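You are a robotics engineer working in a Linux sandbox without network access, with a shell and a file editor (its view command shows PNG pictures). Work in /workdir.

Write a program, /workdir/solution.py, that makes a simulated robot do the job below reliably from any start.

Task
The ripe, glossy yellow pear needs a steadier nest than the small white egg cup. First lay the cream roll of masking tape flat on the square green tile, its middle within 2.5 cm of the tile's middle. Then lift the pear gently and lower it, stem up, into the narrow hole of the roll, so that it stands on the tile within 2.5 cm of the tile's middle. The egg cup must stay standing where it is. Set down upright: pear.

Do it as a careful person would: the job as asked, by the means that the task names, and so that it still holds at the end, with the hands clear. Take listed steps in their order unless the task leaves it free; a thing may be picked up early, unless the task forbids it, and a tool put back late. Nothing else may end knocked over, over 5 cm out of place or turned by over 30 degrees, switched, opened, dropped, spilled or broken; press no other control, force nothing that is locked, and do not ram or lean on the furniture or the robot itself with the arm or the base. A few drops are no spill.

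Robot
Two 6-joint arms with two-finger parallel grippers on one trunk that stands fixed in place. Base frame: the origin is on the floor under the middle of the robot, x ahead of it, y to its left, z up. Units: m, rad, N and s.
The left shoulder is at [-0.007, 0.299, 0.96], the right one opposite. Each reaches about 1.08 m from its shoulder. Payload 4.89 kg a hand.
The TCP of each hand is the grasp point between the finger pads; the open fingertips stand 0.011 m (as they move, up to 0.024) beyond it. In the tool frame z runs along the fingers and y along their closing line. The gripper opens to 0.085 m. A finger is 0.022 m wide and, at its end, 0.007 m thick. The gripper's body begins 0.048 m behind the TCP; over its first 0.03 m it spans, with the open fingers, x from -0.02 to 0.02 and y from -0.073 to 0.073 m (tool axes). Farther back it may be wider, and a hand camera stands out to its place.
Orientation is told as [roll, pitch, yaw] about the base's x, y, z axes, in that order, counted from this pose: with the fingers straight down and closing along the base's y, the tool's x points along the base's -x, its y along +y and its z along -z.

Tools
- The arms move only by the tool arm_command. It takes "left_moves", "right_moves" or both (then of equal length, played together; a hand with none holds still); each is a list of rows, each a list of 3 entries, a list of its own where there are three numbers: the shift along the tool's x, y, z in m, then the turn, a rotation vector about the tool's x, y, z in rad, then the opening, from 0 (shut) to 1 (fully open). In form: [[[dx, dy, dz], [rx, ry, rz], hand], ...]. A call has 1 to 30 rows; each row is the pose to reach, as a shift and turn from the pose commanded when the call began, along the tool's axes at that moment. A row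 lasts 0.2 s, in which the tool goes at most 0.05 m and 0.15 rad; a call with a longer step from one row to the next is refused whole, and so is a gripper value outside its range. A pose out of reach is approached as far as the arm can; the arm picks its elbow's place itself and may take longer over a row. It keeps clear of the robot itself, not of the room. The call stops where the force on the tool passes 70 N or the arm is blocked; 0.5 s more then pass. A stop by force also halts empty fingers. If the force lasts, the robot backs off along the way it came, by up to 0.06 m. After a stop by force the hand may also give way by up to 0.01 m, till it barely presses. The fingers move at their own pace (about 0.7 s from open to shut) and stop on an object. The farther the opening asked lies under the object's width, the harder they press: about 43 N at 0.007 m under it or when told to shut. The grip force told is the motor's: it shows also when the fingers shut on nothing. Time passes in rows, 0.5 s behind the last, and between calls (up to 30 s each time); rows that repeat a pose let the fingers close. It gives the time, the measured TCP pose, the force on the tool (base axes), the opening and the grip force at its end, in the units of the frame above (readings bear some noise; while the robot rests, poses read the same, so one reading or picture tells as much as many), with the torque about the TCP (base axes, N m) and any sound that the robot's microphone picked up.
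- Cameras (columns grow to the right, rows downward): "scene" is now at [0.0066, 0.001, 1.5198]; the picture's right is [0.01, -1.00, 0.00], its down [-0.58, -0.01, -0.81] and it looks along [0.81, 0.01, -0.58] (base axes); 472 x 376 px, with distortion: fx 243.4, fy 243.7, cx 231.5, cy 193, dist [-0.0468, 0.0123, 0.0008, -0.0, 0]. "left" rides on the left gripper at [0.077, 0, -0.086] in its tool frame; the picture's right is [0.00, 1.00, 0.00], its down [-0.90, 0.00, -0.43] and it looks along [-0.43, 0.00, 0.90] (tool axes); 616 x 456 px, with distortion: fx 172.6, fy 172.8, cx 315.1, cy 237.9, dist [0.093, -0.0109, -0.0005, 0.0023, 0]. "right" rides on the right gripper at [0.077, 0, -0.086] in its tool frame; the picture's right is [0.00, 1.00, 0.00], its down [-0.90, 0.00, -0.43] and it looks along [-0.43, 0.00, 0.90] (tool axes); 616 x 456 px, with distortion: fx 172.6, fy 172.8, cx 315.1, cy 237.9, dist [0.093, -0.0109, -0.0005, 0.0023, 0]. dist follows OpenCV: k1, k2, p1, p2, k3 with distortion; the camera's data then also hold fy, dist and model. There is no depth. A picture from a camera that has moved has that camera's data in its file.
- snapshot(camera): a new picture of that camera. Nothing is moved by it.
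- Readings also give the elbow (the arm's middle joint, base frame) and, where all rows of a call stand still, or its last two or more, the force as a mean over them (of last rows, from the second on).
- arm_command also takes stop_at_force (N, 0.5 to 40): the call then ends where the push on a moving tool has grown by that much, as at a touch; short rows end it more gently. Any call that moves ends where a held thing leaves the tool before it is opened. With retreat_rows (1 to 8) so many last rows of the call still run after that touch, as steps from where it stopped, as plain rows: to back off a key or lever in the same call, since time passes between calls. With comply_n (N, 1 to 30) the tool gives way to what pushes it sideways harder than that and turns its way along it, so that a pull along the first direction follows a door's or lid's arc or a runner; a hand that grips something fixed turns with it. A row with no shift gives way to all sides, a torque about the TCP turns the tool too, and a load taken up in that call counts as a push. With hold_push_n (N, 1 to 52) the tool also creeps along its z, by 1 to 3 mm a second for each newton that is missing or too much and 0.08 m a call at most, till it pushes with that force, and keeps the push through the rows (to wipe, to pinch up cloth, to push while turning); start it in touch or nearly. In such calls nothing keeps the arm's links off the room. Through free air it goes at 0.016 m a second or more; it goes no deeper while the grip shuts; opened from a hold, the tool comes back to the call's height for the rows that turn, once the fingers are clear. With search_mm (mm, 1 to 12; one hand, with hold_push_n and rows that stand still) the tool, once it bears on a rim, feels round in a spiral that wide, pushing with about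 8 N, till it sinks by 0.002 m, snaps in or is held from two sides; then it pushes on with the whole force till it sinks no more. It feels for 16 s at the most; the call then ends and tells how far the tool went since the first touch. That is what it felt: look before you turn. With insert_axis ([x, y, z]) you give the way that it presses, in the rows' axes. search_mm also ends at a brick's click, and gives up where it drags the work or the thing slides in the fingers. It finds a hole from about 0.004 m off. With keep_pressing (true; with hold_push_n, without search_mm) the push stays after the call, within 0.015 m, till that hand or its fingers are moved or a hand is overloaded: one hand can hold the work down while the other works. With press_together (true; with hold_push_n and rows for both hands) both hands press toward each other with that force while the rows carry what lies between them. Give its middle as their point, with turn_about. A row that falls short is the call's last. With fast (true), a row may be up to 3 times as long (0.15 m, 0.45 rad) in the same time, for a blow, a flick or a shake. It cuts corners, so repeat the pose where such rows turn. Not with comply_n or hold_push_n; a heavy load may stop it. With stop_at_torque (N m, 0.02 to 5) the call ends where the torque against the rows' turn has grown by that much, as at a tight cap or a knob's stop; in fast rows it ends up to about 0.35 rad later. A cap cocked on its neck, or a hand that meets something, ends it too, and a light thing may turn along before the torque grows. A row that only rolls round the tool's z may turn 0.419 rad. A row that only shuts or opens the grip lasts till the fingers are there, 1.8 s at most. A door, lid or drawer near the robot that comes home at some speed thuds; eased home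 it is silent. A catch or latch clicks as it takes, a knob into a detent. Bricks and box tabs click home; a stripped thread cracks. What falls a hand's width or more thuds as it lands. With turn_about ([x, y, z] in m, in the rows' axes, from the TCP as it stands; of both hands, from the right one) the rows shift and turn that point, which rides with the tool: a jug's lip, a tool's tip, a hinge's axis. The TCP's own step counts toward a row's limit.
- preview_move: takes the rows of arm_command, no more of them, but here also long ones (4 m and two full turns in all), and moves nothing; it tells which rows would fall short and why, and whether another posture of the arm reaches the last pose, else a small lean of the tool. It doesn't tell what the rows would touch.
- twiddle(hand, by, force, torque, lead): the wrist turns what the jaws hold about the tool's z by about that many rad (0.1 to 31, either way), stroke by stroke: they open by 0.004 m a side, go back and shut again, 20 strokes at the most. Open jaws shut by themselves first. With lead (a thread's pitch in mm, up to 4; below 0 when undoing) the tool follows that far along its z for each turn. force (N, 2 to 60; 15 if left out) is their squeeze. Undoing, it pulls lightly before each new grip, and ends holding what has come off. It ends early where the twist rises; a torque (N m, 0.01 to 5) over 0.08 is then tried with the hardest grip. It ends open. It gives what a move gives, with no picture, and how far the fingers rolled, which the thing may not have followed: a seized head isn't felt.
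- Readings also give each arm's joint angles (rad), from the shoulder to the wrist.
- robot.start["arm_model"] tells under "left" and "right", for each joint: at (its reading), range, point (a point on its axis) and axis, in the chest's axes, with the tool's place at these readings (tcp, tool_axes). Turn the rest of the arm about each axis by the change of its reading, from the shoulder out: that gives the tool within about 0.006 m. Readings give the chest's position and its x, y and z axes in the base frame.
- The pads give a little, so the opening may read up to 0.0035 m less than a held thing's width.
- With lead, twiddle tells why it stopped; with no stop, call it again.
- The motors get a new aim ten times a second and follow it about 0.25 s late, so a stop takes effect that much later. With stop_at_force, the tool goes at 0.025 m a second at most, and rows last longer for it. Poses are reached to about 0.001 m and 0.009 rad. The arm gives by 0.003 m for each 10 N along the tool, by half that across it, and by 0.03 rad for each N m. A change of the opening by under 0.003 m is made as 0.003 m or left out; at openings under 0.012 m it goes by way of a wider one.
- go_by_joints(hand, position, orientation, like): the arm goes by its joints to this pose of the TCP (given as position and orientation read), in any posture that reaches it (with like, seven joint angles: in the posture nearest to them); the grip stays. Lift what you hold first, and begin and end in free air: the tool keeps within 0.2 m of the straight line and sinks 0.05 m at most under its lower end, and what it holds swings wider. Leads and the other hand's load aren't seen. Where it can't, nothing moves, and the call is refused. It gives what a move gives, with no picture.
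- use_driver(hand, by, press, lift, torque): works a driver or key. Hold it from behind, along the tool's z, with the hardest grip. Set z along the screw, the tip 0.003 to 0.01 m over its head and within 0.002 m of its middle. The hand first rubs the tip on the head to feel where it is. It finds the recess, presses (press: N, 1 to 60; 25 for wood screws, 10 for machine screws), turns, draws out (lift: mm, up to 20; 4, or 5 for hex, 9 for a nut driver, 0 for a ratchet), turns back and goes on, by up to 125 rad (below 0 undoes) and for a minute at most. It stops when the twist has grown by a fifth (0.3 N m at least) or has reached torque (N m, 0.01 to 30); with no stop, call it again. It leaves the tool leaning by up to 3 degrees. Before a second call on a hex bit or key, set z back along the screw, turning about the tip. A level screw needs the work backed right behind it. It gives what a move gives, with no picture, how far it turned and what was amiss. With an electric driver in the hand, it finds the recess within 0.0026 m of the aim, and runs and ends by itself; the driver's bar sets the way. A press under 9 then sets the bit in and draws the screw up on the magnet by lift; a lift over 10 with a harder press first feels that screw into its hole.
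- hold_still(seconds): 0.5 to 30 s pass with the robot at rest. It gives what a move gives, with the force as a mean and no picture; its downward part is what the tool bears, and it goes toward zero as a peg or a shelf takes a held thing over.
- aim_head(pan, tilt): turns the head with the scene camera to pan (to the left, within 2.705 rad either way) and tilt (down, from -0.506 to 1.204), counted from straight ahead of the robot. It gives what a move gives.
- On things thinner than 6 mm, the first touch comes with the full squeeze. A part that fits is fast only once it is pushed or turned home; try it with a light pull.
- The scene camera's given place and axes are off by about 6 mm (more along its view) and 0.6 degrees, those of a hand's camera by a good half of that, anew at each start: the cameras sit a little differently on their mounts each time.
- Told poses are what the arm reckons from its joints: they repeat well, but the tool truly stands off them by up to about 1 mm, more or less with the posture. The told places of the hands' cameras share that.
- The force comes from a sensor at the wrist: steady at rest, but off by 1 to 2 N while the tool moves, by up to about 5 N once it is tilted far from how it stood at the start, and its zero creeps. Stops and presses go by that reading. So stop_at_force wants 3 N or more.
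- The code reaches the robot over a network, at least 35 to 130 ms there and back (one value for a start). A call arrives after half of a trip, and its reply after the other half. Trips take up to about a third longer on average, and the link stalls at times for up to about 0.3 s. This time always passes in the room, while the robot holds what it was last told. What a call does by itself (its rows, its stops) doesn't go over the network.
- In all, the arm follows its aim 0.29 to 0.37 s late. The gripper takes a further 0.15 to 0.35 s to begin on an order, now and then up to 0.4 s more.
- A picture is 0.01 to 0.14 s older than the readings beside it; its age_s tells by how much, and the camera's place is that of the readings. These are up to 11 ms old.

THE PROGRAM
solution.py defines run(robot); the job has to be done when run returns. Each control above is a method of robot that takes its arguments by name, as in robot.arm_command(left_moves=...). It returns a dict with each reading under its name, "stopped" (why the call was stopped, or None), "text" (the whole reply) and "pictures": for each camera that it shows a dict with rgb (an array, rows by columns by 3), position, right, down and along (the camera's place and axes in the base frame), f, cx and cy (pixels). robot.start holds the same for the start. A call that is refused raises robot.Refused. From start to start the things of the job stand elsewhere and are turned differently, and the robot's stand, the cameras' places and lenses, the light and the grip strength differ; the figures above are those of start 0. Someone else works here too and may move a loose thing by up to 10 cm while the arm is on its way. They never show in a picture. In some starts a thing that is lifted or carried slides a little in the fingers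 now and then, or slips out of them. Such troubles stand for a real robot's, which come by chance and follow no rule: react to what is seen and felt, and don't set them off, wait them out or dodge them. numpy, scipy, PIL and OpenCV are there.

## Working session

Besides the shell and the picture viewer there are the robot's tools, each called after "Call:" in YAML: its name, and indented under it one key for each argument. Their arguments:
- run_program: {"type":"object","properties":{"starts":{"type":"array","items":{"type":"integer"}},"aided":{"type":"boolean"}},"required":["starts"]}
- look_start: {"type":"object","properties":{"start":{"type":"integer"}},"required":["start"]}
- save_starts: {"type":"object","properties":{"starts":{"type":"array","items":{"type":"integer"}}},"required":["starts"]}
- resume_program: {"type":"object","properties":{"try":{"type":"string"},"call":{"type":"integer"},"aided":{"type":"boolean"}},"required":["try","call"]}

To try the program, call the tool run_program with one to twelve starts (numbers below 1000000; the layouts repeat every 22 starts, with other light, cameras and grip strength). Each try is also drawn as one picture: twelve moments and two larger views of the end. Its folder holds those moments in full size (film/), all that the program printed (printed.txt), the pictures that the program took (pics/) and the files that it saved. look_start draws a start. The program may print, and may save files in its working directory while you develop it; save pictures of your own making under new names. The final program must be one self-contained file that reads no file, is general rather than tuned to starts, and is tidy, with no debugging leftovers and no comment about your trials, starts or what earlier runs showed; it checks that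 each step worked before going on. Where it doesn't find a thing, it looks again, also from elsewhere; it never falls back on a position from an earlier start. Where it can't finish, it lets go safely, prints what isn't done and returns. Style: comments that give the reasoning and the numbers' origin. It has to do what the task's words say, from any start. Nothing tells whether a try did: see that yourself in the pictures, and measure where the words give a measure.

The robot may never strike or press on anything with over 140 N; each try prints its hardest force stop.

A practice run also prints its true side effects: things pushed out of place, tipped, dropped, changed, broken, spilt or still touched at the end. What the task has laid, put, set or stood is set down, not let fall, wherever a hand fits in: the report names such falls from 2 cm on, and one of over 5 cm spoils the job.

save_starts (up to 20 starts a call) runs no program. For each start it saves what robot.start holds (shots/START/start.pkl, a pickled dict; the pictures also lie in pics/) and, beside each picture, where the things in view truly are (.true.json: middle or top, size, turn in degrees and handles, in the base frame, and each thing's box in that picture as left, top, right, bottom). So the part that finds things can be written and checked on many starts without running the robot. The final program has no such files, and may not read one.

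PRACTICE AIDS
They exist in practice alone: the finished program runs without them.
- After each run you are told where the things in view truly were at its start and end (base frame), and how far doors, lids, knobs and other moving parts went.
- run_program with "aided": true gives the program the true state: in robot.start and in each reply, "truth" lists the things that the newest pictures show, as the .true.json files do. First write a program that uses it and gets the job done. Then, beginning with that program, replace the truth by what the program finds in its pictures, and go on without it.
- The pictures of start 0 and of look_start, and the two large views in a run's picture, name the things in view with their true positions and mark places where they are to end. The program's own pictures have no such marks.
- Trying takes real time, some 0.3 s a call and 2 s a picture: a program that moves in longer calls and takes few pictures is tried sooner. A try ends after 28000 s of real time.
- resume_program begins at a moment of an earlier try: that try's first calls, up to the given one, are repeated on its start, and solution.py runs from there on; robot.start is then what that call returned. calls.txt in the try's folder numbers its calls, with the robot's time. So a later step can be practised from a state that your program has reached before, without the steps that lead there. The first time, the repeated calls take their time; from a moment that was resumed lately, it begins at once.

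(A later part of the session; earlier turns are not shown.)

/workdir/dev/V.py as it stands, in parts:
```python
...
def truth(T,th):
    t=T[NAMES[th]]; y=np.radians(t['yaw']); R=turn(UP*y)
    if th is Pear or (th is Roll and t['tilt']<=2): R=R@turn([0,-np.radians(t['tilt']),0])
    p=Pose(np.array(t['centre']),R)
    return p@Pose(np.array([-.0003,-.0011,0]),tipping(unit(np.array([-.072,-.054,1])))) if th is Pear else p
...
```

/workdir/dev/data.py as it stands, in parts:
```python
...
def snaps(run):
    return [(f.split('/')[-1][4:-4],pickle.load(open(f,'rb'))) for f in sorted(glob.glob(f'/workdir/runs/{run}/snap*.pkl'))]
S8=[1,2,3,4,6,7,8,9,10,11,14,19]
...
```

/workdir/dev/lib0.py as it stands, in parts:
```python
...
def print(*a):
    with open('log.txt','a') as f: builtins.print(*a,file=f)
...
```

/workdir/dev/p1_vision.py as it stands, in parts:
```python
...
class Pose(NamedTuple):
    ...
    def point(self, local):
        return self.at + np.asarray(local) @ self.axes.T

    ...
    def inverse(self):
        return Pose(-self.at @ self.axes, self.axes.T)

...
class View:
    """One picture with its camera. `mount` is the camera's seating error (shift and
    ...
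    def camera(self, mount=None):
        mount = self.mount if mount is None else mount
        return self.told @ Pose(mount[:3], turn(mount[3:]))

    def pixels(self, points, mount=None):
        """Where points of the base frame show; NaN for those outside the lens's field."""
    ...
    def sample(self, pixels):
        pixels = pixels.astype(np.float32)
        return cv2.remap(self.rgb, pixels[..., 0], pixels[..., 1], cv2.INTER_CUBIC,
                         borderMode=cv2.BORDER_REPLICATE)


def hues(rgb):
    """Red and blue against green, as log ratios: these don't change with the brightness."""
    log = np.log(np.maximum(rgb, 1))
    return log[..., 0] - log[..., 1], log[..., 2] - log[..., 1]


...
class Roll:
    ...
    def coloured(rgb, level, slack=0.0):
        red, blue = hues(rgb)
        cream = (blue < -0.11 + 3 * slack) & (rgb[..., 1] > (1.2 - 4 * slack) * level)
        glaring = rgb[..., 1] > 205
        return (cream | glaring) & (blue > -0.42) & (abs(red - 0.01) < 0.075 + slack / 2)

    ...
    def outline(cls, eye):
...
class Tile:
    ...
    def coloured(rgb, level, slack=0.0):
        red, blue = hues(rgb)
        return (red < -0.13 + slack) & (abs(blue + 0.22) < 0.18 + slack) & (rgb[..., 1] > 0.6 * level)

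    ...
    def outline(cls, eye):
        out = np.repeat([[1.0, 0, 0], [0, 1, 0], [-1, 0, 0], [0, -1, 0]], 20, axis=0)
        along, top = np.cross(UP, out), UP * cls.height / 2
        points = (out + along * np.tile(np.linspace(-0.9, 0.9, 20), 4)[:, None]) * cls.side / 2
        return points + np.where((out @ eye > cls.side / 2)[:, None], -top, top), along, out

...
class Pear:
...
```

```bash
cd /workdir; ls; ls dev; ls runs | tail -20; cat dev/p0_head.py; cat dev/p1_vision.py
```

```text
dev
pics
runs
shots
solution.py
start0
V.py
a.jpg
a.png
cam.py
data.py
lib0.py
m0.jpg
m1.jpg
mont.py
p0_head.py
p1_vision.py
t1.py
t2.py
t3.py
t4.py
t5.py
t6.py
tab.py
007_start2
007_start3
007_start4
007_start5
008_start1
008_start10
008_start11
008_start14
008_start19
008_start2
008_start3
008_start4
008_start6
008_start7
008_start8
008_start9
009_start10
009_start2
009_start3
009_start4
from typing import NamedTuple

import cv2
import numpy as np
from scipy.interpolate import CubicSpline
from scipy.spatial.transform import Rotation

UP = np.array([0.0, 0.0, 1.0])


def unit(v):
    return v / np.linalg.norm(v, axis=-1, keepdims=True)


def turn(rotvec):
    return Rotation.from_rotvec(rotvec).as_matrix()


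def tipping(axis):
    """The shortest rotation that takes the vertical onto `axis`."""
    return Rotation.align_vectors([axis], [UP])[0].as_matrix()


def apart(a, b):
    """Distance of two points in plan view."""
    return float(np.hypot(*(a - b)[:2]))


class Pose(NamedTuple):
    """A place and its axes (columns) in the base frame."""
    at: np.ndarray
    axes: np.ndarray

    def point(self, local):
        return self.at + np.asarray(local) @ self.axes.T

    def __matmul__(self, local):
        return Pose(self.point(local.at), self.axes @ local.axes)

    def inverse(self):
        return Pose(-self.at @ self.axes, self.axes.T)

    def shifted(self, by):
        return Pose(self.at + by, self.axes)

    def nudged(self, step):
        return Pose(self.at + step[:3], turn(step[3:]) @ self.axes)

    @property
    def tilt(self):
        return float(np.arccos(np.clip(self.axes[2, 2], -1, 1)))


# ---------------------------------------------------------------- pictures

class View:
    """One picture with its camera. `mount` is the camera's seating error (shift and
    rotation vector in its own axes), shared by all its views and refined in place."""

    def __init__(self, picture, mount):
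        self.mount = mount
        self.told = Pose(np.array(picture["position"], float),
                         np.array([picture[k] for k in ("right", "down", "along")], float).T)
        self.focal = np.array([picture["f"], picture.get("fy", picture["f"])], float)
        self.centre = np.array([picture["cx"], picture["cy"]], float)
        self.dist = np.array(picture.get("dist", np.zeros(5)), float)
        # The darker half of any picture here is grey (worktop, floor, gripper), so it gives
        # the colour cast. The offset of 8 counts keeps grain in dark parts from looking coloured.
        rgb = cv2.GaussianBlur(picture["rgb"].astype(np.float32), (0, 0), 0.7) + 8
        self.level = float(np.median(rgb[..., 1]))
        grey = rgb[rgb[..., 1] <= self.level]
        self.rgb = (rgb / np.median(grey / grey[:, 1:2], axis=0)).astype(np.float32)

    def camera(self, mount=None):
        mount = self.mount if mount is None else mount
        return self.told @ Pose(mount[:3], turn(mount[3:]))

    def pixels(self, points, mount=None):
        """Where points of the base frame show; NaN for those outside the lens's field."""
        camera = self.camera(mount)
        seen = (points - camera.at) @ camera.axes
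        x, y = (seen[:, :2] / np.maximum(seen[:, 2:], 1e-3)).T
        k1, k2, p1, p2, k3 = self.dist
        r2 = x * x + y * y
        radial = np.where(r2 < 4.5, 1 + r2 * (k1 + r2 * (k2 + r2 * k3)), np.nan)
        bent = np.c_[x * radial + 2 * p1 * x * y + p2 * (r2 + 2 * x * x),
                     y * radial + 2 * p2 * x * y + p1 * (r2 + 2 * y * y)]
        return bent * self.focal + self.centre

    def rays(self, pixels):
        flat = ((pixels - self.centre) / self.focal).reshape(-1, 1, 2)
        flat = cv2.undistortPoints(flat, np.eye(3), self.dist).reshape(-1, 2)
        return unit(np.c_[flat, np.ones(len(flat))] @ self.camera().axes.T)

    def at_height(self, rays, height):
        """Where these rays meet a level plane; far off if they never do."""
        eye = self.camera().at
        length = (height - eye[2]) / rays[..., 2:]
        return eye + rays * np.where(length > 0, length, 10.0)

    def sample(self, pixels):
        pixels = pixels.astype(np.float32)
        return cv2.remap(self.rgb, pixels[..., 0], pixels[..., 1], cv2.INTER_CUBIC,
                         borderMode=cv2.BORDER_REPLICATE)


def hues(rgb):
    """Red and blue against green, as log ratios: these don't change with the brightness."""
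    log = np.log(np.maximum(rgb, 1))
    return log[..., 0] - log[..., 1], log[..., 2] - log[..., 1]


# Each thing is a rigid model about its own middle. `outline(eye)` gives the points of its
# outline as seen from `eye`, with the direction of the edge and the outward direction there.
# `guesses` gives likely poses for a patch of its colour.
# `contrast` weighs red, green and blue into a value that falls by at least `step` (as a share
# of the picture's level) across that outline. `wobble` is the tilt (rad) to reckon with.
# Sizes are measured on the things themselves, in close pictures.

class Roll:
    name = "roll"
    radius, hole, height = 0.0522, 0.0390, 0.050
    rise, span, wobble = 0.025, 0.11, 0.04
    contrast, step = (1.0, 0.0, 0.0), 0.25

    @staticmethod
    def coloured(rgb, level, slack=0.0):
        red, blue = hues(rgb)
        cream = (blue < -0.11 + 3 * slack) & (rgb[..., 1] > (1.2 - 4 * slack) * level)
        glaring = rgb[..., 1] > 205
        return (cream | glaring) & (blue > -0.42) & (abs(red - 0.01) < 0.075 + slack / 2)

    @classmethod
    def outline(cls, eye):
        angle = np.linspace(0, 2 * np.pi, 72, endpoint=False)
        out = np.c_[np.cos(angle), np.sin(angle), 0 * angle]
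        along, top = np.cross(UP, out), UP * cls.height / 2
        # Where the wall faces the camera its lower rim bounds the roll, elsewhere its upper.
        rim = out * cls.radius + np.where((out @ eye > cls.radius)[:, None], -top, top)
        parts = [(rim, along, out), ((out * cls.hole + top)[::2], along[::2], -out[::2])]
        away = np.hypot(*eye[:2])
        if away > 1.5 * cls.radius:
            for sign in (-1, 1):
                a = np.arctan2(eye[1], eye[0]) + sign * np.arccos(cls.radius / away)
                side = np.tile([np.cos(a), np.sin(a), 0.0], (6, 1))
                line = side * cls.radius + np.linspace(-0.8, 0.8, 6)[:, None] * top
                parts.append((line, np.tile(UP, (6, 1)), side))
        return [np.vstack(part) for part in zip(*parts)]

    @classmethod
    def guesses(cls, view, border, height):
        points = view.at_height(border, height)
        middle = cv2.minEnclosingCircle(points[:, :2].astype(np.float32))[0]
        return [Pose(np.array([*middle, height]), np.eye(3))]


class Tile:
    name = "tile"
    side, height = 0.100, 0.008
    rise, span, wobble = 0.004, 0.12, 0.02
    contrast, step = (-1.0, 1.0, 0.0), 0.08

    @staticmethod
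    def coloured(rgb, level, slack=0.0):
        red, blue = hues(rgb)
        return (red < -0.13 + slack) & (abs(blue + 0.22) < 0.18 + slack) & (rgb[..., 1] > 0.6 * level)

    @classmethod
    def outline(cls, eye):
        out = np.repeat([[1.0, 0, 0], [0, 1, 0], [-1, 0, 0], [0, -1, 0]], 20, axis=0)
        along, top = np.cross(UP, out), UP * cls.height / 2
        points = (out + along * np.tile(np.linspace(-0.9, 0.9, 20), 4)[:, None]) * cls.side / 2
        return points + np.where((out @ eye > cls.side / 2)[:, None], -top, top), along, out

    @classmethod
    def guesses(cls, view, border, height):
        """One corner may be all that shows, so try squares that share a corner with the patch."""
        points, poses = view.at_height(border, height), []
        for yaw in np.arange(0, np.pi / 2, 0.08):
            axes = turn(UP * yaw)
            low, high = np.percentile(points @ axes, [1, 99], axis=0)
            poses += [Pose(axes @ [x, y, height], axes)
                      for x in (low[0] + cls.side / 2, high[0] - cls.side / 2)
                      for y in (low[1] + cls.side / 2, high[1] - cls.side / 2)]
        return sorted(poses, key=lambda pose: -support(view, cls, pose, 3.0))[:3]


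def lathe(profile):
    """Surface points and normals of the solid that a (radius, height) profile sweeps out."""
    profile = np.array(profile)
    arc = np.r_[0, np.cumsum(np.linalg.norm(np.diff(profile, axis=0), axis=1))]
    curve, steps = CubicSpline(arc, profile), np.linspace(0, arc[-1], 90)
    angle = np.linspace(0, 2 * np.pi, 120, endpoint=False)

    def sweep(r, h):
        return np.c_[np.outer(r, np.cos(angle)).ravel(), np.outer(r, np.sin(angle)).ravel(),
                     np.repeat(h, len(angle))]

    dr, dh = unit(curve(steps, 1)).T
    return sweep(*curve(steps).T), sweep(dh, -dr)


class Pear:
    name = "pear"
    height, radius, belly = 0.097, 0.034, -0.017      # the belly is widest below the middle
    rise, span, wobble = 0.108, 0.085, 0.25      # its middle stands this high in the egg cup
    contrast, step = (0.5, 0.5, -1.0), 0.2
    profile = PROFILE
    points, normals = lathe(profile)

    @staticmethod
    def coloured(rgb, level, slack=0.0):
        red, blue = hues(rgb)
        bright = rgb[..., 1] > (0.8 - 7 * slack) * level
        return (blue < -0.45 + 2.5 * slack) & (abs(red - 0.06) < 0.13 + slack) & bright

    @classmethod
    def outline(cls, eye):
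        rays = unit(cls.points - eye)
        grazed = np.flatnonzero(abs((rays * cls.normals).sum(1)) < 0.04)
        grazed = grazed[::max(1, len(grazed) // 100)]
        return cls.points[grazed], np.cross(rays[grazed], cls.normals[grazed]), cls.normals[grazed]

    @classmethod
    def guesses(cls, view, border, height):
        """The widest circle within the patch is the belly, and its size tells its distance.
        The tip lies on the ray farthest from it, either nearer to the camera or farther off."""
        eye, middle = view.camera().at, unit(border.mean(0))
        inner = unit(np.vstack([middle + share * (border - middle) for share in (0.05, 0.2, 0.35)]))
        angles = np.arccos(np.clip(inner @ border.T, -1, 1))
        best = angles.min(1).argmax()
        belly = eye + inner[best] * cls.radius / np.sin(max(angles[best].min(), 1e-3))
        tip, length = border[angles[best].argmax()], cls.height / 2 - cls.belly
        foot = eye + tip * ((belly - eye) @ tip) - belly
        along = np.sqrt(max(length ** 2 - foot @ foot, 0))
        axes = [UP, unit(foot + tip * along), unit(foot - tip * along)]
        level = view.at_height(inner[best], height + cls.belly) - UP * cls.belly
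        return [Pose(level, np.eye(3))] + [Pose(belly - a * cls.belly, tipping(a)) for a in axes]


class Edges(NamedTuple):
    """Outline points of a model, the edges found for them, and how many were looked for."""
    local: np.ndarray
    normal: np.ndarray
    found: np.ndarray
    sought: int


def find_edges(view, thing, pose, reach):
    """Search across the predicted outline, `reach` pixels to either side, for the real one."""
    local, along, out = thing.outline(pose.inverse().point(view.camera().at))
    pixels = view.pixels(pose.point(local))
    tangent = view.pixels(pose.point(local + 1e-4 * along)) - pixels
    outward = view.pixels(pose.point(local + 1e-4 * out)) - pixels
    normal = tangent[:, ::-1] * (1, -1) / (np.linalg.norm(tangent, axis=1, keepdims=True) + 1e-12)
    normal *= np.sign((normal * outward).sum(1, keepdims=True))
    inside = (pixels > 3) & (pixels < np.array(view.rgb.shape[1::-1]) - 4) & np.isfinite(normal)
    sought, inside = len(local), inside.all(1)
    local, normal, pixels = local[inside], normal[inside], pixels[inside]
    if not len(local):
        return Edges(local, normal, pixels, sought)

    # Samples lie half a pixel apart. The fall is taken over 2 px, and the thing's own colour
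    # is asked for 2 px inside it, with some slack as colours bleed across an edge.
    offsets = np.arange(-2 * round(reach) - 4, 2 * round(reach) + 5) / 2
    colours = view.sample(pixels[:, None] + offsets[:, None] * normal[:, None])
    value = colours @ thing.contrast / view.level
    fall = value[:, :-4] - value[:, 4:]
    before, here, after = fall[:, 1:-3], fall[:, 2:-2], fall[:, 3:-1]
    offsets = offsets[4:-4]
    fits = (here >= before) & (here > after) & (here > thing.step / 2)
    fits &= thing.coloured(colours[:, :-8], view.level, slack=0.045)
    merit = np.where(fits, np.sqrt(abs(here)) / (1 + (offsets / reach) ** 2), 0)
    rows = np.flatnonzero(merit.max(1) > 0)
    best = merit[rows].argmax(1)
    before, here, after = before[rows, best], here[rows, best], after[rows, best]
    shift = offsets[best] + 0.25 * (after - before) / (2 * here - before - after)
    return Edges(local[rows], normal[rows], pixels[rows] + shift[:, None] * normal[rows], sought)


def misfit(view, edges, pose, mount=None):
    """How many pixels each edge lies outside the model's outline."""
    gap = ((edges.found - view.pixels(pose.point(edges.local), mount)) * edges.normal).sum(1)
    return np.nan_to_num(gap, nan=50.0)


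def support(view, thing, pose, within=None):
    """The share of the outline that the picture bears out, to 1.5 px or 2 % of the thing's size."""
    within = within or max(1.5, 0.02 * size_in(view, thing, pose))
    edges = find_edges(view, thing, pose, within + 1.5)
    good = abs(misfit(view, edges, pose)) < within
    if thing is Tile:
        # A straight side leaves the tile free to slide along it: both directions must show.
        lengthwise = abs(edges.local[:, 0]) > abs(edges.local[:, 1])
        return 2 * min(np.sum(good & lengthwise), np.sum(good & ~lengthwise)) / edges.sought
    return np.sum(good) / max(edges.sought, 1)


def size_in(view, thing, pose):
    """The thing's size in the picture, in pixels."""
    return view.focal[0] * thing.span / np.linalg.norm(pose.at - view.camera().at)


class Sighting(NamedTuple):
    """A thing, a guess of its pose, the doubt in that guess (3 shifts, 3 turns), its views."""
    thing: type
    guess: Pose
    doubt: np.ndarray
    views: list


def doubt(sideways, height, tilt):
    return np.array([sideways, sideways, height, tilt, tilt, 1.0])


# A hand camera's seating is off by some 3 mm and 0.35 degrees (robot's data).
MOUNT_DOUBT = np.array([0.003, 0.003, 0.004, 0.006, 0.006, 0.006])


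def fit(sightings, reaches=(12, 6, 3, 2), mount=None):
    """Fit the models to their outlines in all views and return the poses. With `mount`, the
    seating of the one camera that took these views is fitted along with them, in place."""
    count = 6 * len(sightings)
    spread = np.concatenate([s.doubt for s in sightings] + [MOUNT_DOUBT] * (mount is not None))
    x = np.r_[np.zeros(count), [] if mount is None else mount]

    def poses(x):
        return [s.guess.nudged(x[6 * i:6 * i + 6]) for i, s in enumerate(sightings)]

    for reach in reaches:
        found = [(i, view, find_edges(view, s.thing, pose, reach))
                 for i, (s, pose) in enumerate(zip(sightings, poses(x))) for view in s.views]

        def gaps(x):
            now, seating = poses(x), None if mount is None else x[count:]
            return np.concatenate([misfit(view, edges, now[i], seating) for i, view, edges in found])

        for _ in range(3):
            gap = gaps(x)
            slope = np.array([(gaps(x + 1e-3 * step) - gap) / 1e-3 for step in np.diag(spread)]).T
            # Cauchy weights let hidden or foreign edges drop out. Neighbouring points share
            # their errors, so each counts as good to 1.5 px only.
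            weight = 1 / (1 + (gap / (0.35 * reach)) ** 2) / 1.5 ** 2
            x = x - spread * np.linalg.solve(slope.T * weight @ slope + np.eye(len(x)),
                                             slope.T @ (weight * gap) + x / spread)
        if mount is not None:
            mount[:] = x[count:]
    return poses(x)


def track(view, thing, guess, slack):
    """The thing's pose in one view, from a guess, and the support for it."""
    size = size_in(view, thing, guess)
    reaches = [np.clip(size * share, 2, 30) for share in (0.2, 0.15, 0.1, 0.06, 0.04, 0.025)]
    pose = fit([Sighting(thing, guess, slack, [view])], reaches)[0]
    return pose, support(view, thing, pose)


def patches(view, thing, height):
    """The borders, as rays, of patches of the thing's colour, those nearest its size first."""
    mask = thing.coloured(view.rgb, view.level).astype(np.uint8)
    mask = cv2.morphologyEx(mask, cv2.MORPH_OPEN, np.ones((3, 3), np.uint8))
    found = []
    for contour in cv2.findContours(mask, cv2.RETR_EXTERNAL, cv2.CHAIN_APPROX_NONE)[0]:
        if cv2.contourArea(cv2.convexHull(contour)) < 25:
            continue
        border = view.rays(contour[::len(contour) // 150 + 1, 0].astype(float))
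        at = view.at_height(unit(border.mean(0)), height)
        across = np.arccos(np.clip(border @ border.T, -1, 1).min())
        ratio = across * np.linalg.norm(at - view.camera().at) / thing.span
        if 0.2 < ratio < 3 and 0.3 < at[0] and np.hypot(*at[:2]) < 1.5:
            found.append((abs(np.log(ratio)), border))
    return [border for _, border in sorted(found, key=lambda patch: patch[0])[:6]]


def detect(view, thing, height, height_doubt, near=None):
    """The thing's pose anywhere in one view and the support for it, trying `near` first."""
    slack = doubt(0.03, height_doubt, thing.wobble)
    best = (None, 0.0) if near is None else track(view, thing, near, slack)
    guesses = (guess for border in patches(view, thing, height)
               for guess in thing.guesses(view, border, height))
    while best[1] < 0.8 and (guess := next(guesses, None)) is not None:
        found = track(view, thing, guess, slack)
        # A later guess has to be clearly better, as the earlier ones are the likelier.
        if found[1] > best[1] + 0.05:
            best = found
    return best
```

```bash
cd /workdir; cat dev/V.py; cat dev/data.py; cat dev/lib0.py; cat dev/t6.py; cat dev/t4.py; nproc
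```

```text
exec(open('/workdir/dev/p0_head.py').read())
PROFILE=[(0.008,-0.0495),(0.0200,-0.0478),(0.0278,-0.0399),(0.0323,-0.0301),(0.0339,-0.021),(0.0334,-0.0107),(0.0305,0.0),(0.0257,0.01),(0.0206,0.020),(0.017,0.03),(0.0136,0.04),(0.0105,0.046),(0.005,0.0485)]
exec(compile(open('/workdir/dev/p1_vision.py').read(),'p1_vision.py','exec'))
from data import *
np.set_printoptions(precision=1,suppress=True,linewidth=200)
NAMES={Roll:RO,Tile:TI,Pear:'pear'}
def truth(T,th):
    t=T[NAMES[th]]; y=np.radians(t['yaw']); R=turn(UP*y)
    if th is Pear or (th is Roll and t['tilt']<=2): R=R@turn([0,-np.radians(t['tilt']),0])
    p=Pose(np.array(t['centre']),R)
    return p@Pose(np.array([-.0003,-.0011,0]),tipping(unit(np.array([-.072,-.054,1])))) if th is Pear else p
def draw(view,items,scale=1):
    im=np.clip(view.rgb[...,::-1],0,255).astype(np.uint8).copy(); im=cv2.resize(im,None,fx=scale,fy=scale,interpolation=cv2.INTER_CUBIC)
    for th,pose in items:
        if pose is None: continue
        loc=th.outline(pose.inverse().point(view.camera().at))[0]
        for p in view.pixels(pose.point(loc)):
            if np.isfinite(p).all(): cv2.circle(im,tuple(np.round((p+.5)*scale-.5).astype(int).tolist()),0 if scale<2 else 1,(0,0,255),-1)
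        for p in find_edges(view,th,pose,3).found: cv2.circle(im,tuple(np.round((p+.5)*scale-.5).astype(int).tolist()),0 if scale<2 else 1,(255,0,0),-1)
    return im
import pickle,glob,json,numpy as np
def starts():
    for s in range(40):
        T={}
        for f in glob.glob(f'/workdir/shots/{s}/pics/*.true.json'):
            for t in json.load(open(f))['things']: T[t['name']]=t
        yield s,pickle.load(open(f'/workdir/shots/{s}/start.pkl','rb')),T
def snaps(run):
    return [(f.split('/')[-1][4:-4],pickle.load(open(f,'rb'))) for f in sorted(glob.glob(f'/workdir/runs/{run}/snap*.pkl'))]
S8=[1,2,3,4,6,7,8,9,10,11,14,19]
RO,TI='masking tape roll','wall tile'
import numpy as np, pickle, cv2
from scipy.spatial.transform import Rotation as Rot
R0=np.diag([-1.,1.,-1.])
def attitude(yaw,lean,spin=0):
    return (Rot.from_euler('z',yaw)*Rot.from_euler('y',-lean)*Rot.from_euler('z',spin)).as_matrix()@R0
class Bot:
    def __init__(s,robot):
        s.r=robot; s.last=robot.start; s.open={h:min(1,s.last[h+'_width']/0.085) for h in('left','right')}; s.T={}; s.note(robot.start); s.n=0
    def note(s,r):
        if 'left_position' in r: s.last=r
        t=r.get('truth')
        if t:
            if isinstance(t,dict): t=t.get('things',[])
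            for x in t: s.T[x['name']]=x
        return r
    def pose(s,h):
        return np.array(s.last[h+'_position']),Rot.from_euler('xyz',s.last[h+'_orientation']).as_matrix()@R0
    def move(s,h,p=None,R=None,w=None,step=0.04,turn=0.12,**kw):
        p0,Ra=s.pose(h)
        if p is None:p=p0
        if R is None:R=Ra
        if w is not None: s.open[h]=min(1,w/0.085)
        d=Ra.T@(np.array(p)-p0); rv=Rot.from_matrix(Ra.T@R).as_rotvec()
        n=int(max(1,np.ceil(np.linalg.norm(d)/step),np.ceil(np.linalg.norm(rv)/turn)))
        n=min(n,30)
        rows=[[(d*(i+1)/n).tolist(),(rv*(i+1)/n).tolist(),s.open[h]] for i in range(n)]
        r=s.note(s.r.arm_command(**{h+'_moves':rows},**kw))
        print('move',h,np.round(p,4),'->',r[h+'_position'],r[h+'_orientation'],'F',r[h+'_wrist_force'],'w',r[h+'_width'],r[h+'_gripper_force'],r['stopped'],list(r.get('pictures',{})))
        return r
    def grip(s,h,w,n=1):
        s.open[h]=min(1,w/0.085)
        r=s.note(s.r.arm_command(**{h+'_moves':[[[0,0,0],[0,0,0],s.open[h]]]*n}))
        print('grip',h,round(w,4),'t',r['t'],'F',r[h+'_wrist_force'],'M',r[h+'_moment'],'w',r[h+'_width'],r[h+'_gripper_force'],r['stopped'])
        return r
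    def snap(s,c,tag=''):
        r=s.note(s.r.snapshot(camera=c)); s.n+=1
        pickle.dump(dict(pic=r['pictures'][c],T=dict(s.T),last={k:v for k,v in s.last.items() if k!='pictures'}),open(f'snap{s.n:02d}_{c}_{tag}.pkl','wb'))
        return r
import builtins
def print(*a):
    with open('log.txt','a') as f: builtins.print(*a,file=f)
Z=np.array([0,0,1.])
def tip(w): return 0.011+0.94*(np.sqrt(0.0571**2-(0.0376-(0.085-w)/2)**2)-0.043)
def stretch(p,lean,by=-0.42):
    d=np.sqrt((p[0]-0.06)**2+(p[1]-by)**2-0.133**2)-0.242*np.sin(lean)-0.1*np.cos(lean)
    return np.hypot(d,p[2]+0.242*np.cos(lean)-0.1*np.sin(lean)-0.96)
from V import *
import collections,time
R=collections.defaultdict(list); t0=time.time(); bad=[]
for s in S8:
    for n,d in snaps(f'008_start{s}'):
        tag=n.split('_')[2]; v=View(d['pic'],np.zeros(6))
        for th in {'rolltop':[Roll],'rollhover':[Roll],'rollat':[Roll],'tilehover':[Tile],'rollleft':[Roll,Tile],'nesttop':[Roll,Tile],'pearlook':[Pear],'pearhover':[Pear],'pearat':[Pear],'end':[Roll,Tile,Pear]}.get(tag,[]):
            tp=truth(d['T'],th); p,q=detect(v,th,tp.at[2]+0.003,0.006)
            e=999 if p is None else np.linalg.norm(p.at-tp.at)*1000
            R[tag,th.name].append((q,e))
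            if p is not None and (e>15 or q<0.7 and th is not Tile) and tag in('nesttop','pearlook','rollleft','pearhover'):
                c=v.pixels(tp.at[None])[0].astype(int); im=np.pad(draw(v,[(th,p)],2),((200,200),(200,200),(0,0)))[c[1]*2+90:c[1]*2+310,c[0]*2+90:c[0]*2+310].copy(); cv2.putText(im,f'{s} {tag} {q:.2f} {e:.0f}',(2,12),0,.45,(0,255,255)); bad.append(im)
for k,v in R.items(): print(k,' '.join(f'{q:.2f}/{e:.0f}' for q,e in sorted(v)[:12]))
print(time.time()-t0,len(bad))
if bad: cv2.imwrite('a.png',np.hstack(bad[:8]))
from V import *
import time
D={s:snaps(f'008_start{s}') for s in S8}
E=[];E2=[];t=time.time()
for s in S8:
    m=np.zeros(6); sel=[(n,d) for n,d in D[s] if any(k in n for k in('nesttop','pearlook','pearhover'))]
    vs=[View(d['pic'],m) for n,d in sel]; T=sel[-1][1]['T']
    g=[detect(vs[0],Roll,0.94,0.03),(truth(T,Tile).shifted([.003,-.003,.002]),1),detect(vs[3],Pear,1.02,0.03)]
    ps=fit([Sighting(th,p[0],doubt(.02,.02,th.wobble),vs) for th,p in zip((Roll,Tile,Pear),g)],(16,10,6,4,3,2),m)
    e=[(p.at-truth(T,th).at)*1000 for th,p in zip((Roll,Tile,Pear),ps)]
    a=np.degrees((truth(T,Pear).inverse()@ps[2]).axes[:2,2])
    # left hand
    ml=np.zeros(6); sel=[(n,d) for n,d in D[s] if any(k in n for k in('rolltop','rollhover'))]
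    vl=[View(d['pic'],ml) for n,d in sel]; gl=detect(vl[0],Roll,0.94,0.03)
    pl=fit([Sighting(Roll,gl[0],doubt(.02,.02,.04),vl)],(16,10,6,4,3,2),ml)[0]; el=(pl.at-truth(sel[0][1]['T'],Roll).at)*1000
    print(s,[round(float(x[1]),2) for x in g+[gl]],*e,a,'L',el); E.append(np.r_[e[0],e[1],e[2],a,el])
print(np.mean(E,0),np.std(E,0),time.time()-t,sep='\n')
2
```

```bash
cd /workdir/dev; python3 t6.py; cat ../solution.py | head -80; ls ../runs/008_start1 | head -50
```

```text
('rolltop', 'roll') 0.26/4 0.35/5 0.44/4 0.52/4 0.52/5 0.62/7 0.71/5 0.83/8 0.84/4 0.98/5 1.00/5 1.00/6
('rollhover', 'roll') 0.08/51 0.22/222 0.96/4 0.96/5 0.96/5 0.96/7 0.97/7 0.97/7 0.97/3 0.97/6 0.98/4 0.98/7
('rollat', 'roll') 0.12/115 0.17/46 0.25/29 0.28/143 0.32/93 0.33/4 0.33/138 0.37/6 0.37/79 0.41/116 0.50/580068 0.52/1434
('tilehover', 'tile') 0.50/2 0.50/3 0.50/6 0.53/5 0.53/6 0.55/7 0.57/9 0.57/10 0.60/5 0.60/5 0.65/8 0.68/6
('rollleft', 'roll') 0.98/2 0.99/6 0.99/7 0.99/7 1.00/3 1.00/4 1.00/4 1.00/5 1.00/5 1.00/5 1.00/7 1.00/9
('rollleft', 'tile') 0.00/999 0.30/5 0.30/6 0.33/2 0.35/3 0.40/7 0.42/4 0.42/6 0.45/4 0.45/6 0.45/9 0.50/8
('nesttop', 'roll') 0.31/4 0.96/5 0.96/6 0.98/4 0.98/4 0.99/4 0.99/6 0.99/2 1.00/4 1.00/6 1.00/8 1.00/8
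('nesttop', 'tile') 0.20/4 0.23/2 0.23/4 0.23/5 0.23/6 0.23/7 0.33/4 0.33/4 0.33/5 0.33/6 0.33/6 0.33/8
('pearlook', 'pear') 0.33/8 0.34/735 0.38/1076 0.42/6 0.50/4123 0.52/9 0.52/322 0.59/8 0.65/12 0.65/14 0.71/14 0.72/2
('pearhover', 'pear') 0.37/8 0.40/10 0.43/4 0.51/5 0.78/5 0.81/14 0.82/5 0.89/9 0.90/15 0.91/13 0.91/4 0.91/2
('pearat', 'pear') 0.54/4 0.56/3 0.63/15 0.75/5 0.81/8 0.82/4 0.87/6 0.87/3 0.90/9 0.96/3 1.00/6 1.00/10
('end', 'roll') 0.13/70 0.73/4 0.75/6
('end', 'tile') 0.30/4 0.33/4 0.45/8
('end', 'pear') 0.49/31 0.51/817 0.52/272
20.685317277908325 21
import numpy as np, pickle, cv2
from scipy.spatial.transform import Rotation as Rot
R0=np.diag([-1.,1.,-1.])
def attitude(yaw,lean,spin=0):
    return (Rot.from_euler('z',yaw)*Rot.from_euler('y',-lean)*Rot.from_euler('z',spin)).as_matrix()@R0
class Bot:
    def __init__(s,robot):
        s.r=robot; s.last=robot.start; s.open={h:min(1,s.last[h+'_width']/0.085) for h in('left','right')}; s.T={}; s.note(robot.start); s.n=0
    def note(s,r):
        if 'left_position' in r: s.last=r
        t=r.get('truth')
        if t:
            if isinstance(t,dict): t=t.get('things',[])
            for x in t: s.T[x['name']]=x
        return r
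    def pose(s,h):
        return np.array(s.last[h+'_position']),Rot.from_euler('xyz',s.last[h+'_orientation']).as_matrix()@R0
    def move(s,h,p=None,R=None,w=None,step=0.04,turn=0.12,**kw):
        p0,Ra=s.pose(h)
        if p is None:p=p0
        if R is None:R=Ra
        if w is not None: s.open[h]=min(1,w/0.085)
        d=Ra.T@(np.array(p)-p0); rv=Rot.from_matrix(Ra.T@R).as_rotvec()
        n=int(max(1,np.ceil(np.linalg.norm(d)/step),np.ceil(np.linalg.norm(rv)/turn)))
        n=min(n,30)
        rows=[[(d*(i+1)/n).tolist(),(rv*(i+1)/n).tolist(),s.open[h]] for i in range(n)]
        r=s.note(s.r.arm_command(**{h+'_moves':rows},**kw))
        print('move',h,np.round(p,4),'->',r[h+'_position'],r[h+'_orientation'],'F',r[h+'_wrist_force'],'w',r[h+'_width'],r[h+'_gripper_force'],r['stopped'],list(r.get('pictures',{})))
        return r
    def grip(s,h,w,n=1):
        s.open[h]=min(1,w/0.085)
        r=s.note(s.r.arm_command(**{h+'_moves':[[[0,0,0],[0,0,0],s.open[h]]]*n}))
        print('grip',h,round(w,4),'t',r['t'],'F',r[h+'_wrist_force'],'M',r[h+'_moment'],'w',r[h+'_width'],r[h+'_gripper_force'],r['stopped'])
        return r
    def snap(s,c,tag=''):
        r=s.note(s.r.snapshot(camera=c)); s.n+=1
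        pickle.dump(dict(pic=r['pictures'][c],T=dict(s.T),last={k:v for k,v in s.last.items() if k!='pictures'}),open(f'snap{s.n:02d}_{c}_{tag}.pkl','wb'))
        return r
import builtins
def print(*a):
    with open('log.txt','a') as f: builtins.print(*a,file=f)
Z=np.array([0,0,1.])
def tip(w): return 0.011+0.94*(np.sqrt(0.0571**2-(0.0376-(0.085-w)/2)**2)-0.043)
def stretch(p,lean,by=-0.42):
    d=np.sqrt((p[0]-0.06)**2+(p[1]-by)**2-0.133**2)-0.242*np.sin(lean)-0.1*np.cos(lean)
    return np.hypot(d,p[2]+0.242*np.cos(lean)-0.1*np.sin(lean)-0.96)
def run(robot):
    b=Bot(robot)
    C=lambda n:np.array(b.T[n]['centre'])
    p=C('pear'); yaw=np.arctan2(p[1]+0.42,p[0]-0.06)-0.15
    R=attitude(yaw,0.7); f=np.array([np.cos(yaw),np.sin(yaw),0])
    b.move('right',p-f*0.07+Z*0.09,R,w=0.085); b.snap('right')
    p=C('pear'); b.move('right',p-f*0.06+Z*0.045,R)
    for h in [-0.026,-0.022,-0.019,-0.016,-0.013,-0.010,-0.007,-0.004]:
        b.snap('right')
        p=C('pear'); c=C('egg cup'); ax=p-c-Z*0.036; ax/=np.linalg.norm(ax)
        Rg=Rot.align_vectors([ax],[Z])[0].as_matrix()@R
        g=p+ax*h-Rg@[0.011,0,tip(0.064)]
        b.move('right',g,Rg,step=0.015,w=0.08)
        r0=b.grip('right',0.072,3)
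        for w in np.arange(0.067,0.04,-0.0032):
            r=b.grip('right',w)
            if r['right_gripper_force']>14: break
        b.move('right',g+Z*0.006,Rg,step=0.001); r2=b.grip('right',w,8)
        b.snap('right')
        print('TEST',h,round(w,4),'|',r['right_width'],r['right_gripper_force'],round(r['right_wrist_force'][2]-r0['right_wrist_force'][2],1),'|',r2['right_width'],r2['right_gripper_force'],np.round(C('pear')-p,3),b.T['pear']['tilt'])
        if C('pear')[2]-p[2]>0.0015: b.move('right',b.pose('right')[0]-Z*(C('pear')[2]-p[2]),Rg,step=0.001)
        b.grip('right',0.08)
calls.txt
film.png
log.txt
printed.txt
snap01_left_rolltop.pkl
snap02_left_rollhover.pkl
snap03_left_rollhover.pkl
snap04_left_rollat.pkl
snap05_left_rolllift.pkl
snap06_left_tilehover.pkl
snap07_left_rolldown.pkl
snap08_left_rollleft.pkl
snap09_right_nesttop.pkl
snap10_right_pearlook.pkl
snap11_right_pearlook.pkl
snap12_right_pearlook.pkl
snap13_right_pearhover.pkl
snap14_right_pearat.pkl
snap15_right_peargrip.pkl
snap16_right_pearlift.pkl
snap17_right_nesthover.pkl
snap18_right_nesthover.pkl
snap19_right_peardown.pkl
snap20_right_pearfree.pkl
snap21_right_end.pkl
snap22_scene_.pkl
solution.py
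```

View /workdir/dev/a.png

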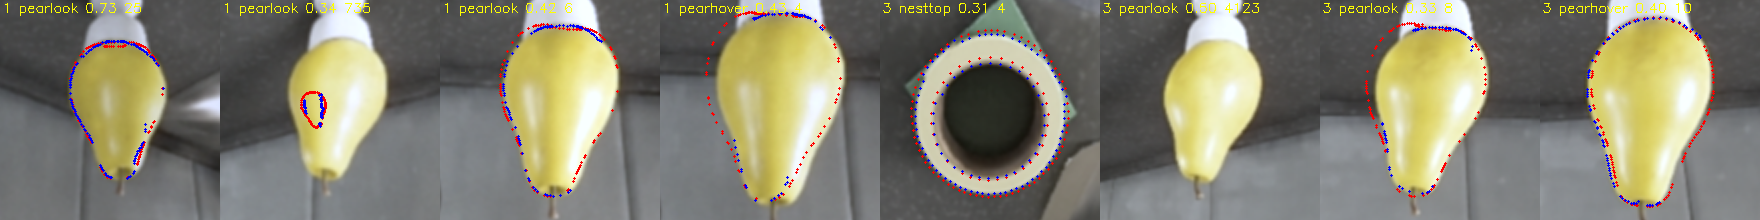

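View /workdir/start0/pics/000_scene.png

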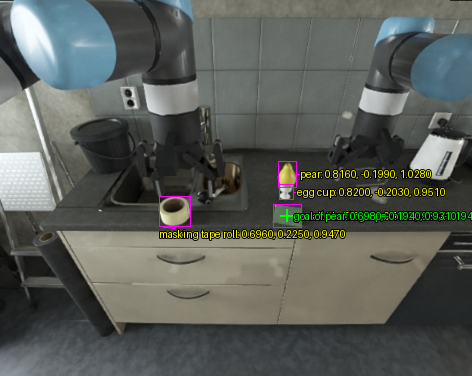

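```bash
cd /workdir/dev; cat > t7.py <<'E'
from V import *
np.set_printoptions(precision=2,suppress=True,linewidth=220)
for s in S8:
    for n,d in snaps(f'008_start{s}'):
        if 'pearhover' not in n: continue
        v=View(d['pic'],np.zeros(6)); tp=truth(d['T'],Pear)
        loc=Pear.outline(tp.inverse().point(v.camera().at))[0]
        px=v.pixels(tp.point(loc*0.8)); c=v.sample(px[None])[0]
        r,b=hues(c)
        raw=d['pic']['rgb'].reshape(-1,3).astype(float)+8; g=raw[raw[:,1]<=v.level]
        print(s,'level',round(v.level),'cast',np.median(g/g[:,1:2],0),'red',np.percentile(r,[10,50,90]),'blue',np.percentile(b,[10,50,90]),'G',np.percentile(c[:,1],[10,50,90]))
E
python3 t7.py; python3 - <<'E'
import sys; sys.path.insert(0,'/workdir/dev')
from V import *
ims=[]
for s in (1,3):
    for n,d in snaps(f'008_start{s}'):
        if 'snap11' in n or '11_' in n[:3] or 'pearhover' in n:
            v=View(d['pic'],np.zeros(6)); m=Pear.coloured(v.rgb,v.level)
            im=np.clip(v.rgb[...,::-1],0,255).astype(np.uint8).copy(); im[m]=(255,0,0); ims.append(im)
cv2.imwrite('/workdir/dev/a.jpg',np.vstack([np.hstack(ims[:2]),np.hstack(ims[2:4])]))
E
```

```text
1 level 85 cast [1.06 1.   0.88] red [-0.02  0.06  0.07] blue [-0.8  -0.63  0.02] G [170.92 179.78 248.64]
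2 level 73 cast [1.05 1.   0.89] red [0.02 0.07 0.11] blue [-0.87 -0.57 -0.23] G [133.96 164.89 220.69]
3 level 86 cast [1.04 1.   0.92] red [-0.01  0.02  0.07] blue [-0.81 -0.36 -0.15] G [188.5  225.06 244.51]
4 level 75 cast [1.   1.   0.94] red [0.05 0.09 0.11] blue [-0.83 -0.63 -0.35] G [184.7  202.3  239.61]
6 level 82 cast [1.05 1.   0.89] red [0.01 0.04 0.09] blue [-0.84 -0.44 -0.24] G [176.22 212.01 238.53]
7 level 79 cast [1.   1.   0.94] red [0.   0.04 0.07] blue [-0.79 -0.53 -0.1 ] G [183.37 197.11 226.33]
8 level 63 cast [1.  1.  0.9] red [0.03 0.1  0.15] blue [-0.93 -0.76 -0.13] G [142.04 157.1  223.78]
9 level 78 cast [1.04 1.   0.95] red [-0.    0.07  0.12] blue [-0.85 -0.58 -0.15] G [177.05 214.57 254.14]
10 level 72 cast [0.98 1.   0.91] red [0.04 0.08 0.12] blue [-0.83 -0.61 -0.29] G [162.21 194.14 223.65]
11 level 70 cast [0.95 1.   0.95] red [0.04 0.1  0.14] blue [-0.86 -0.74 -0.24] G [177.43 185.9  241.45]
14 level 64 cast [0.98 1.   0.95] red [0.06 0.08 0.11] blue [-0.8  -0.64 -0.33] G [162.02 187.37 197.46]
19 level 70 cast [1.03 1.   0.92] red [0.03 0.05 0.09] blue [-0.82 -0.44 -0.26] G [159.67 191.26 218.85]
```

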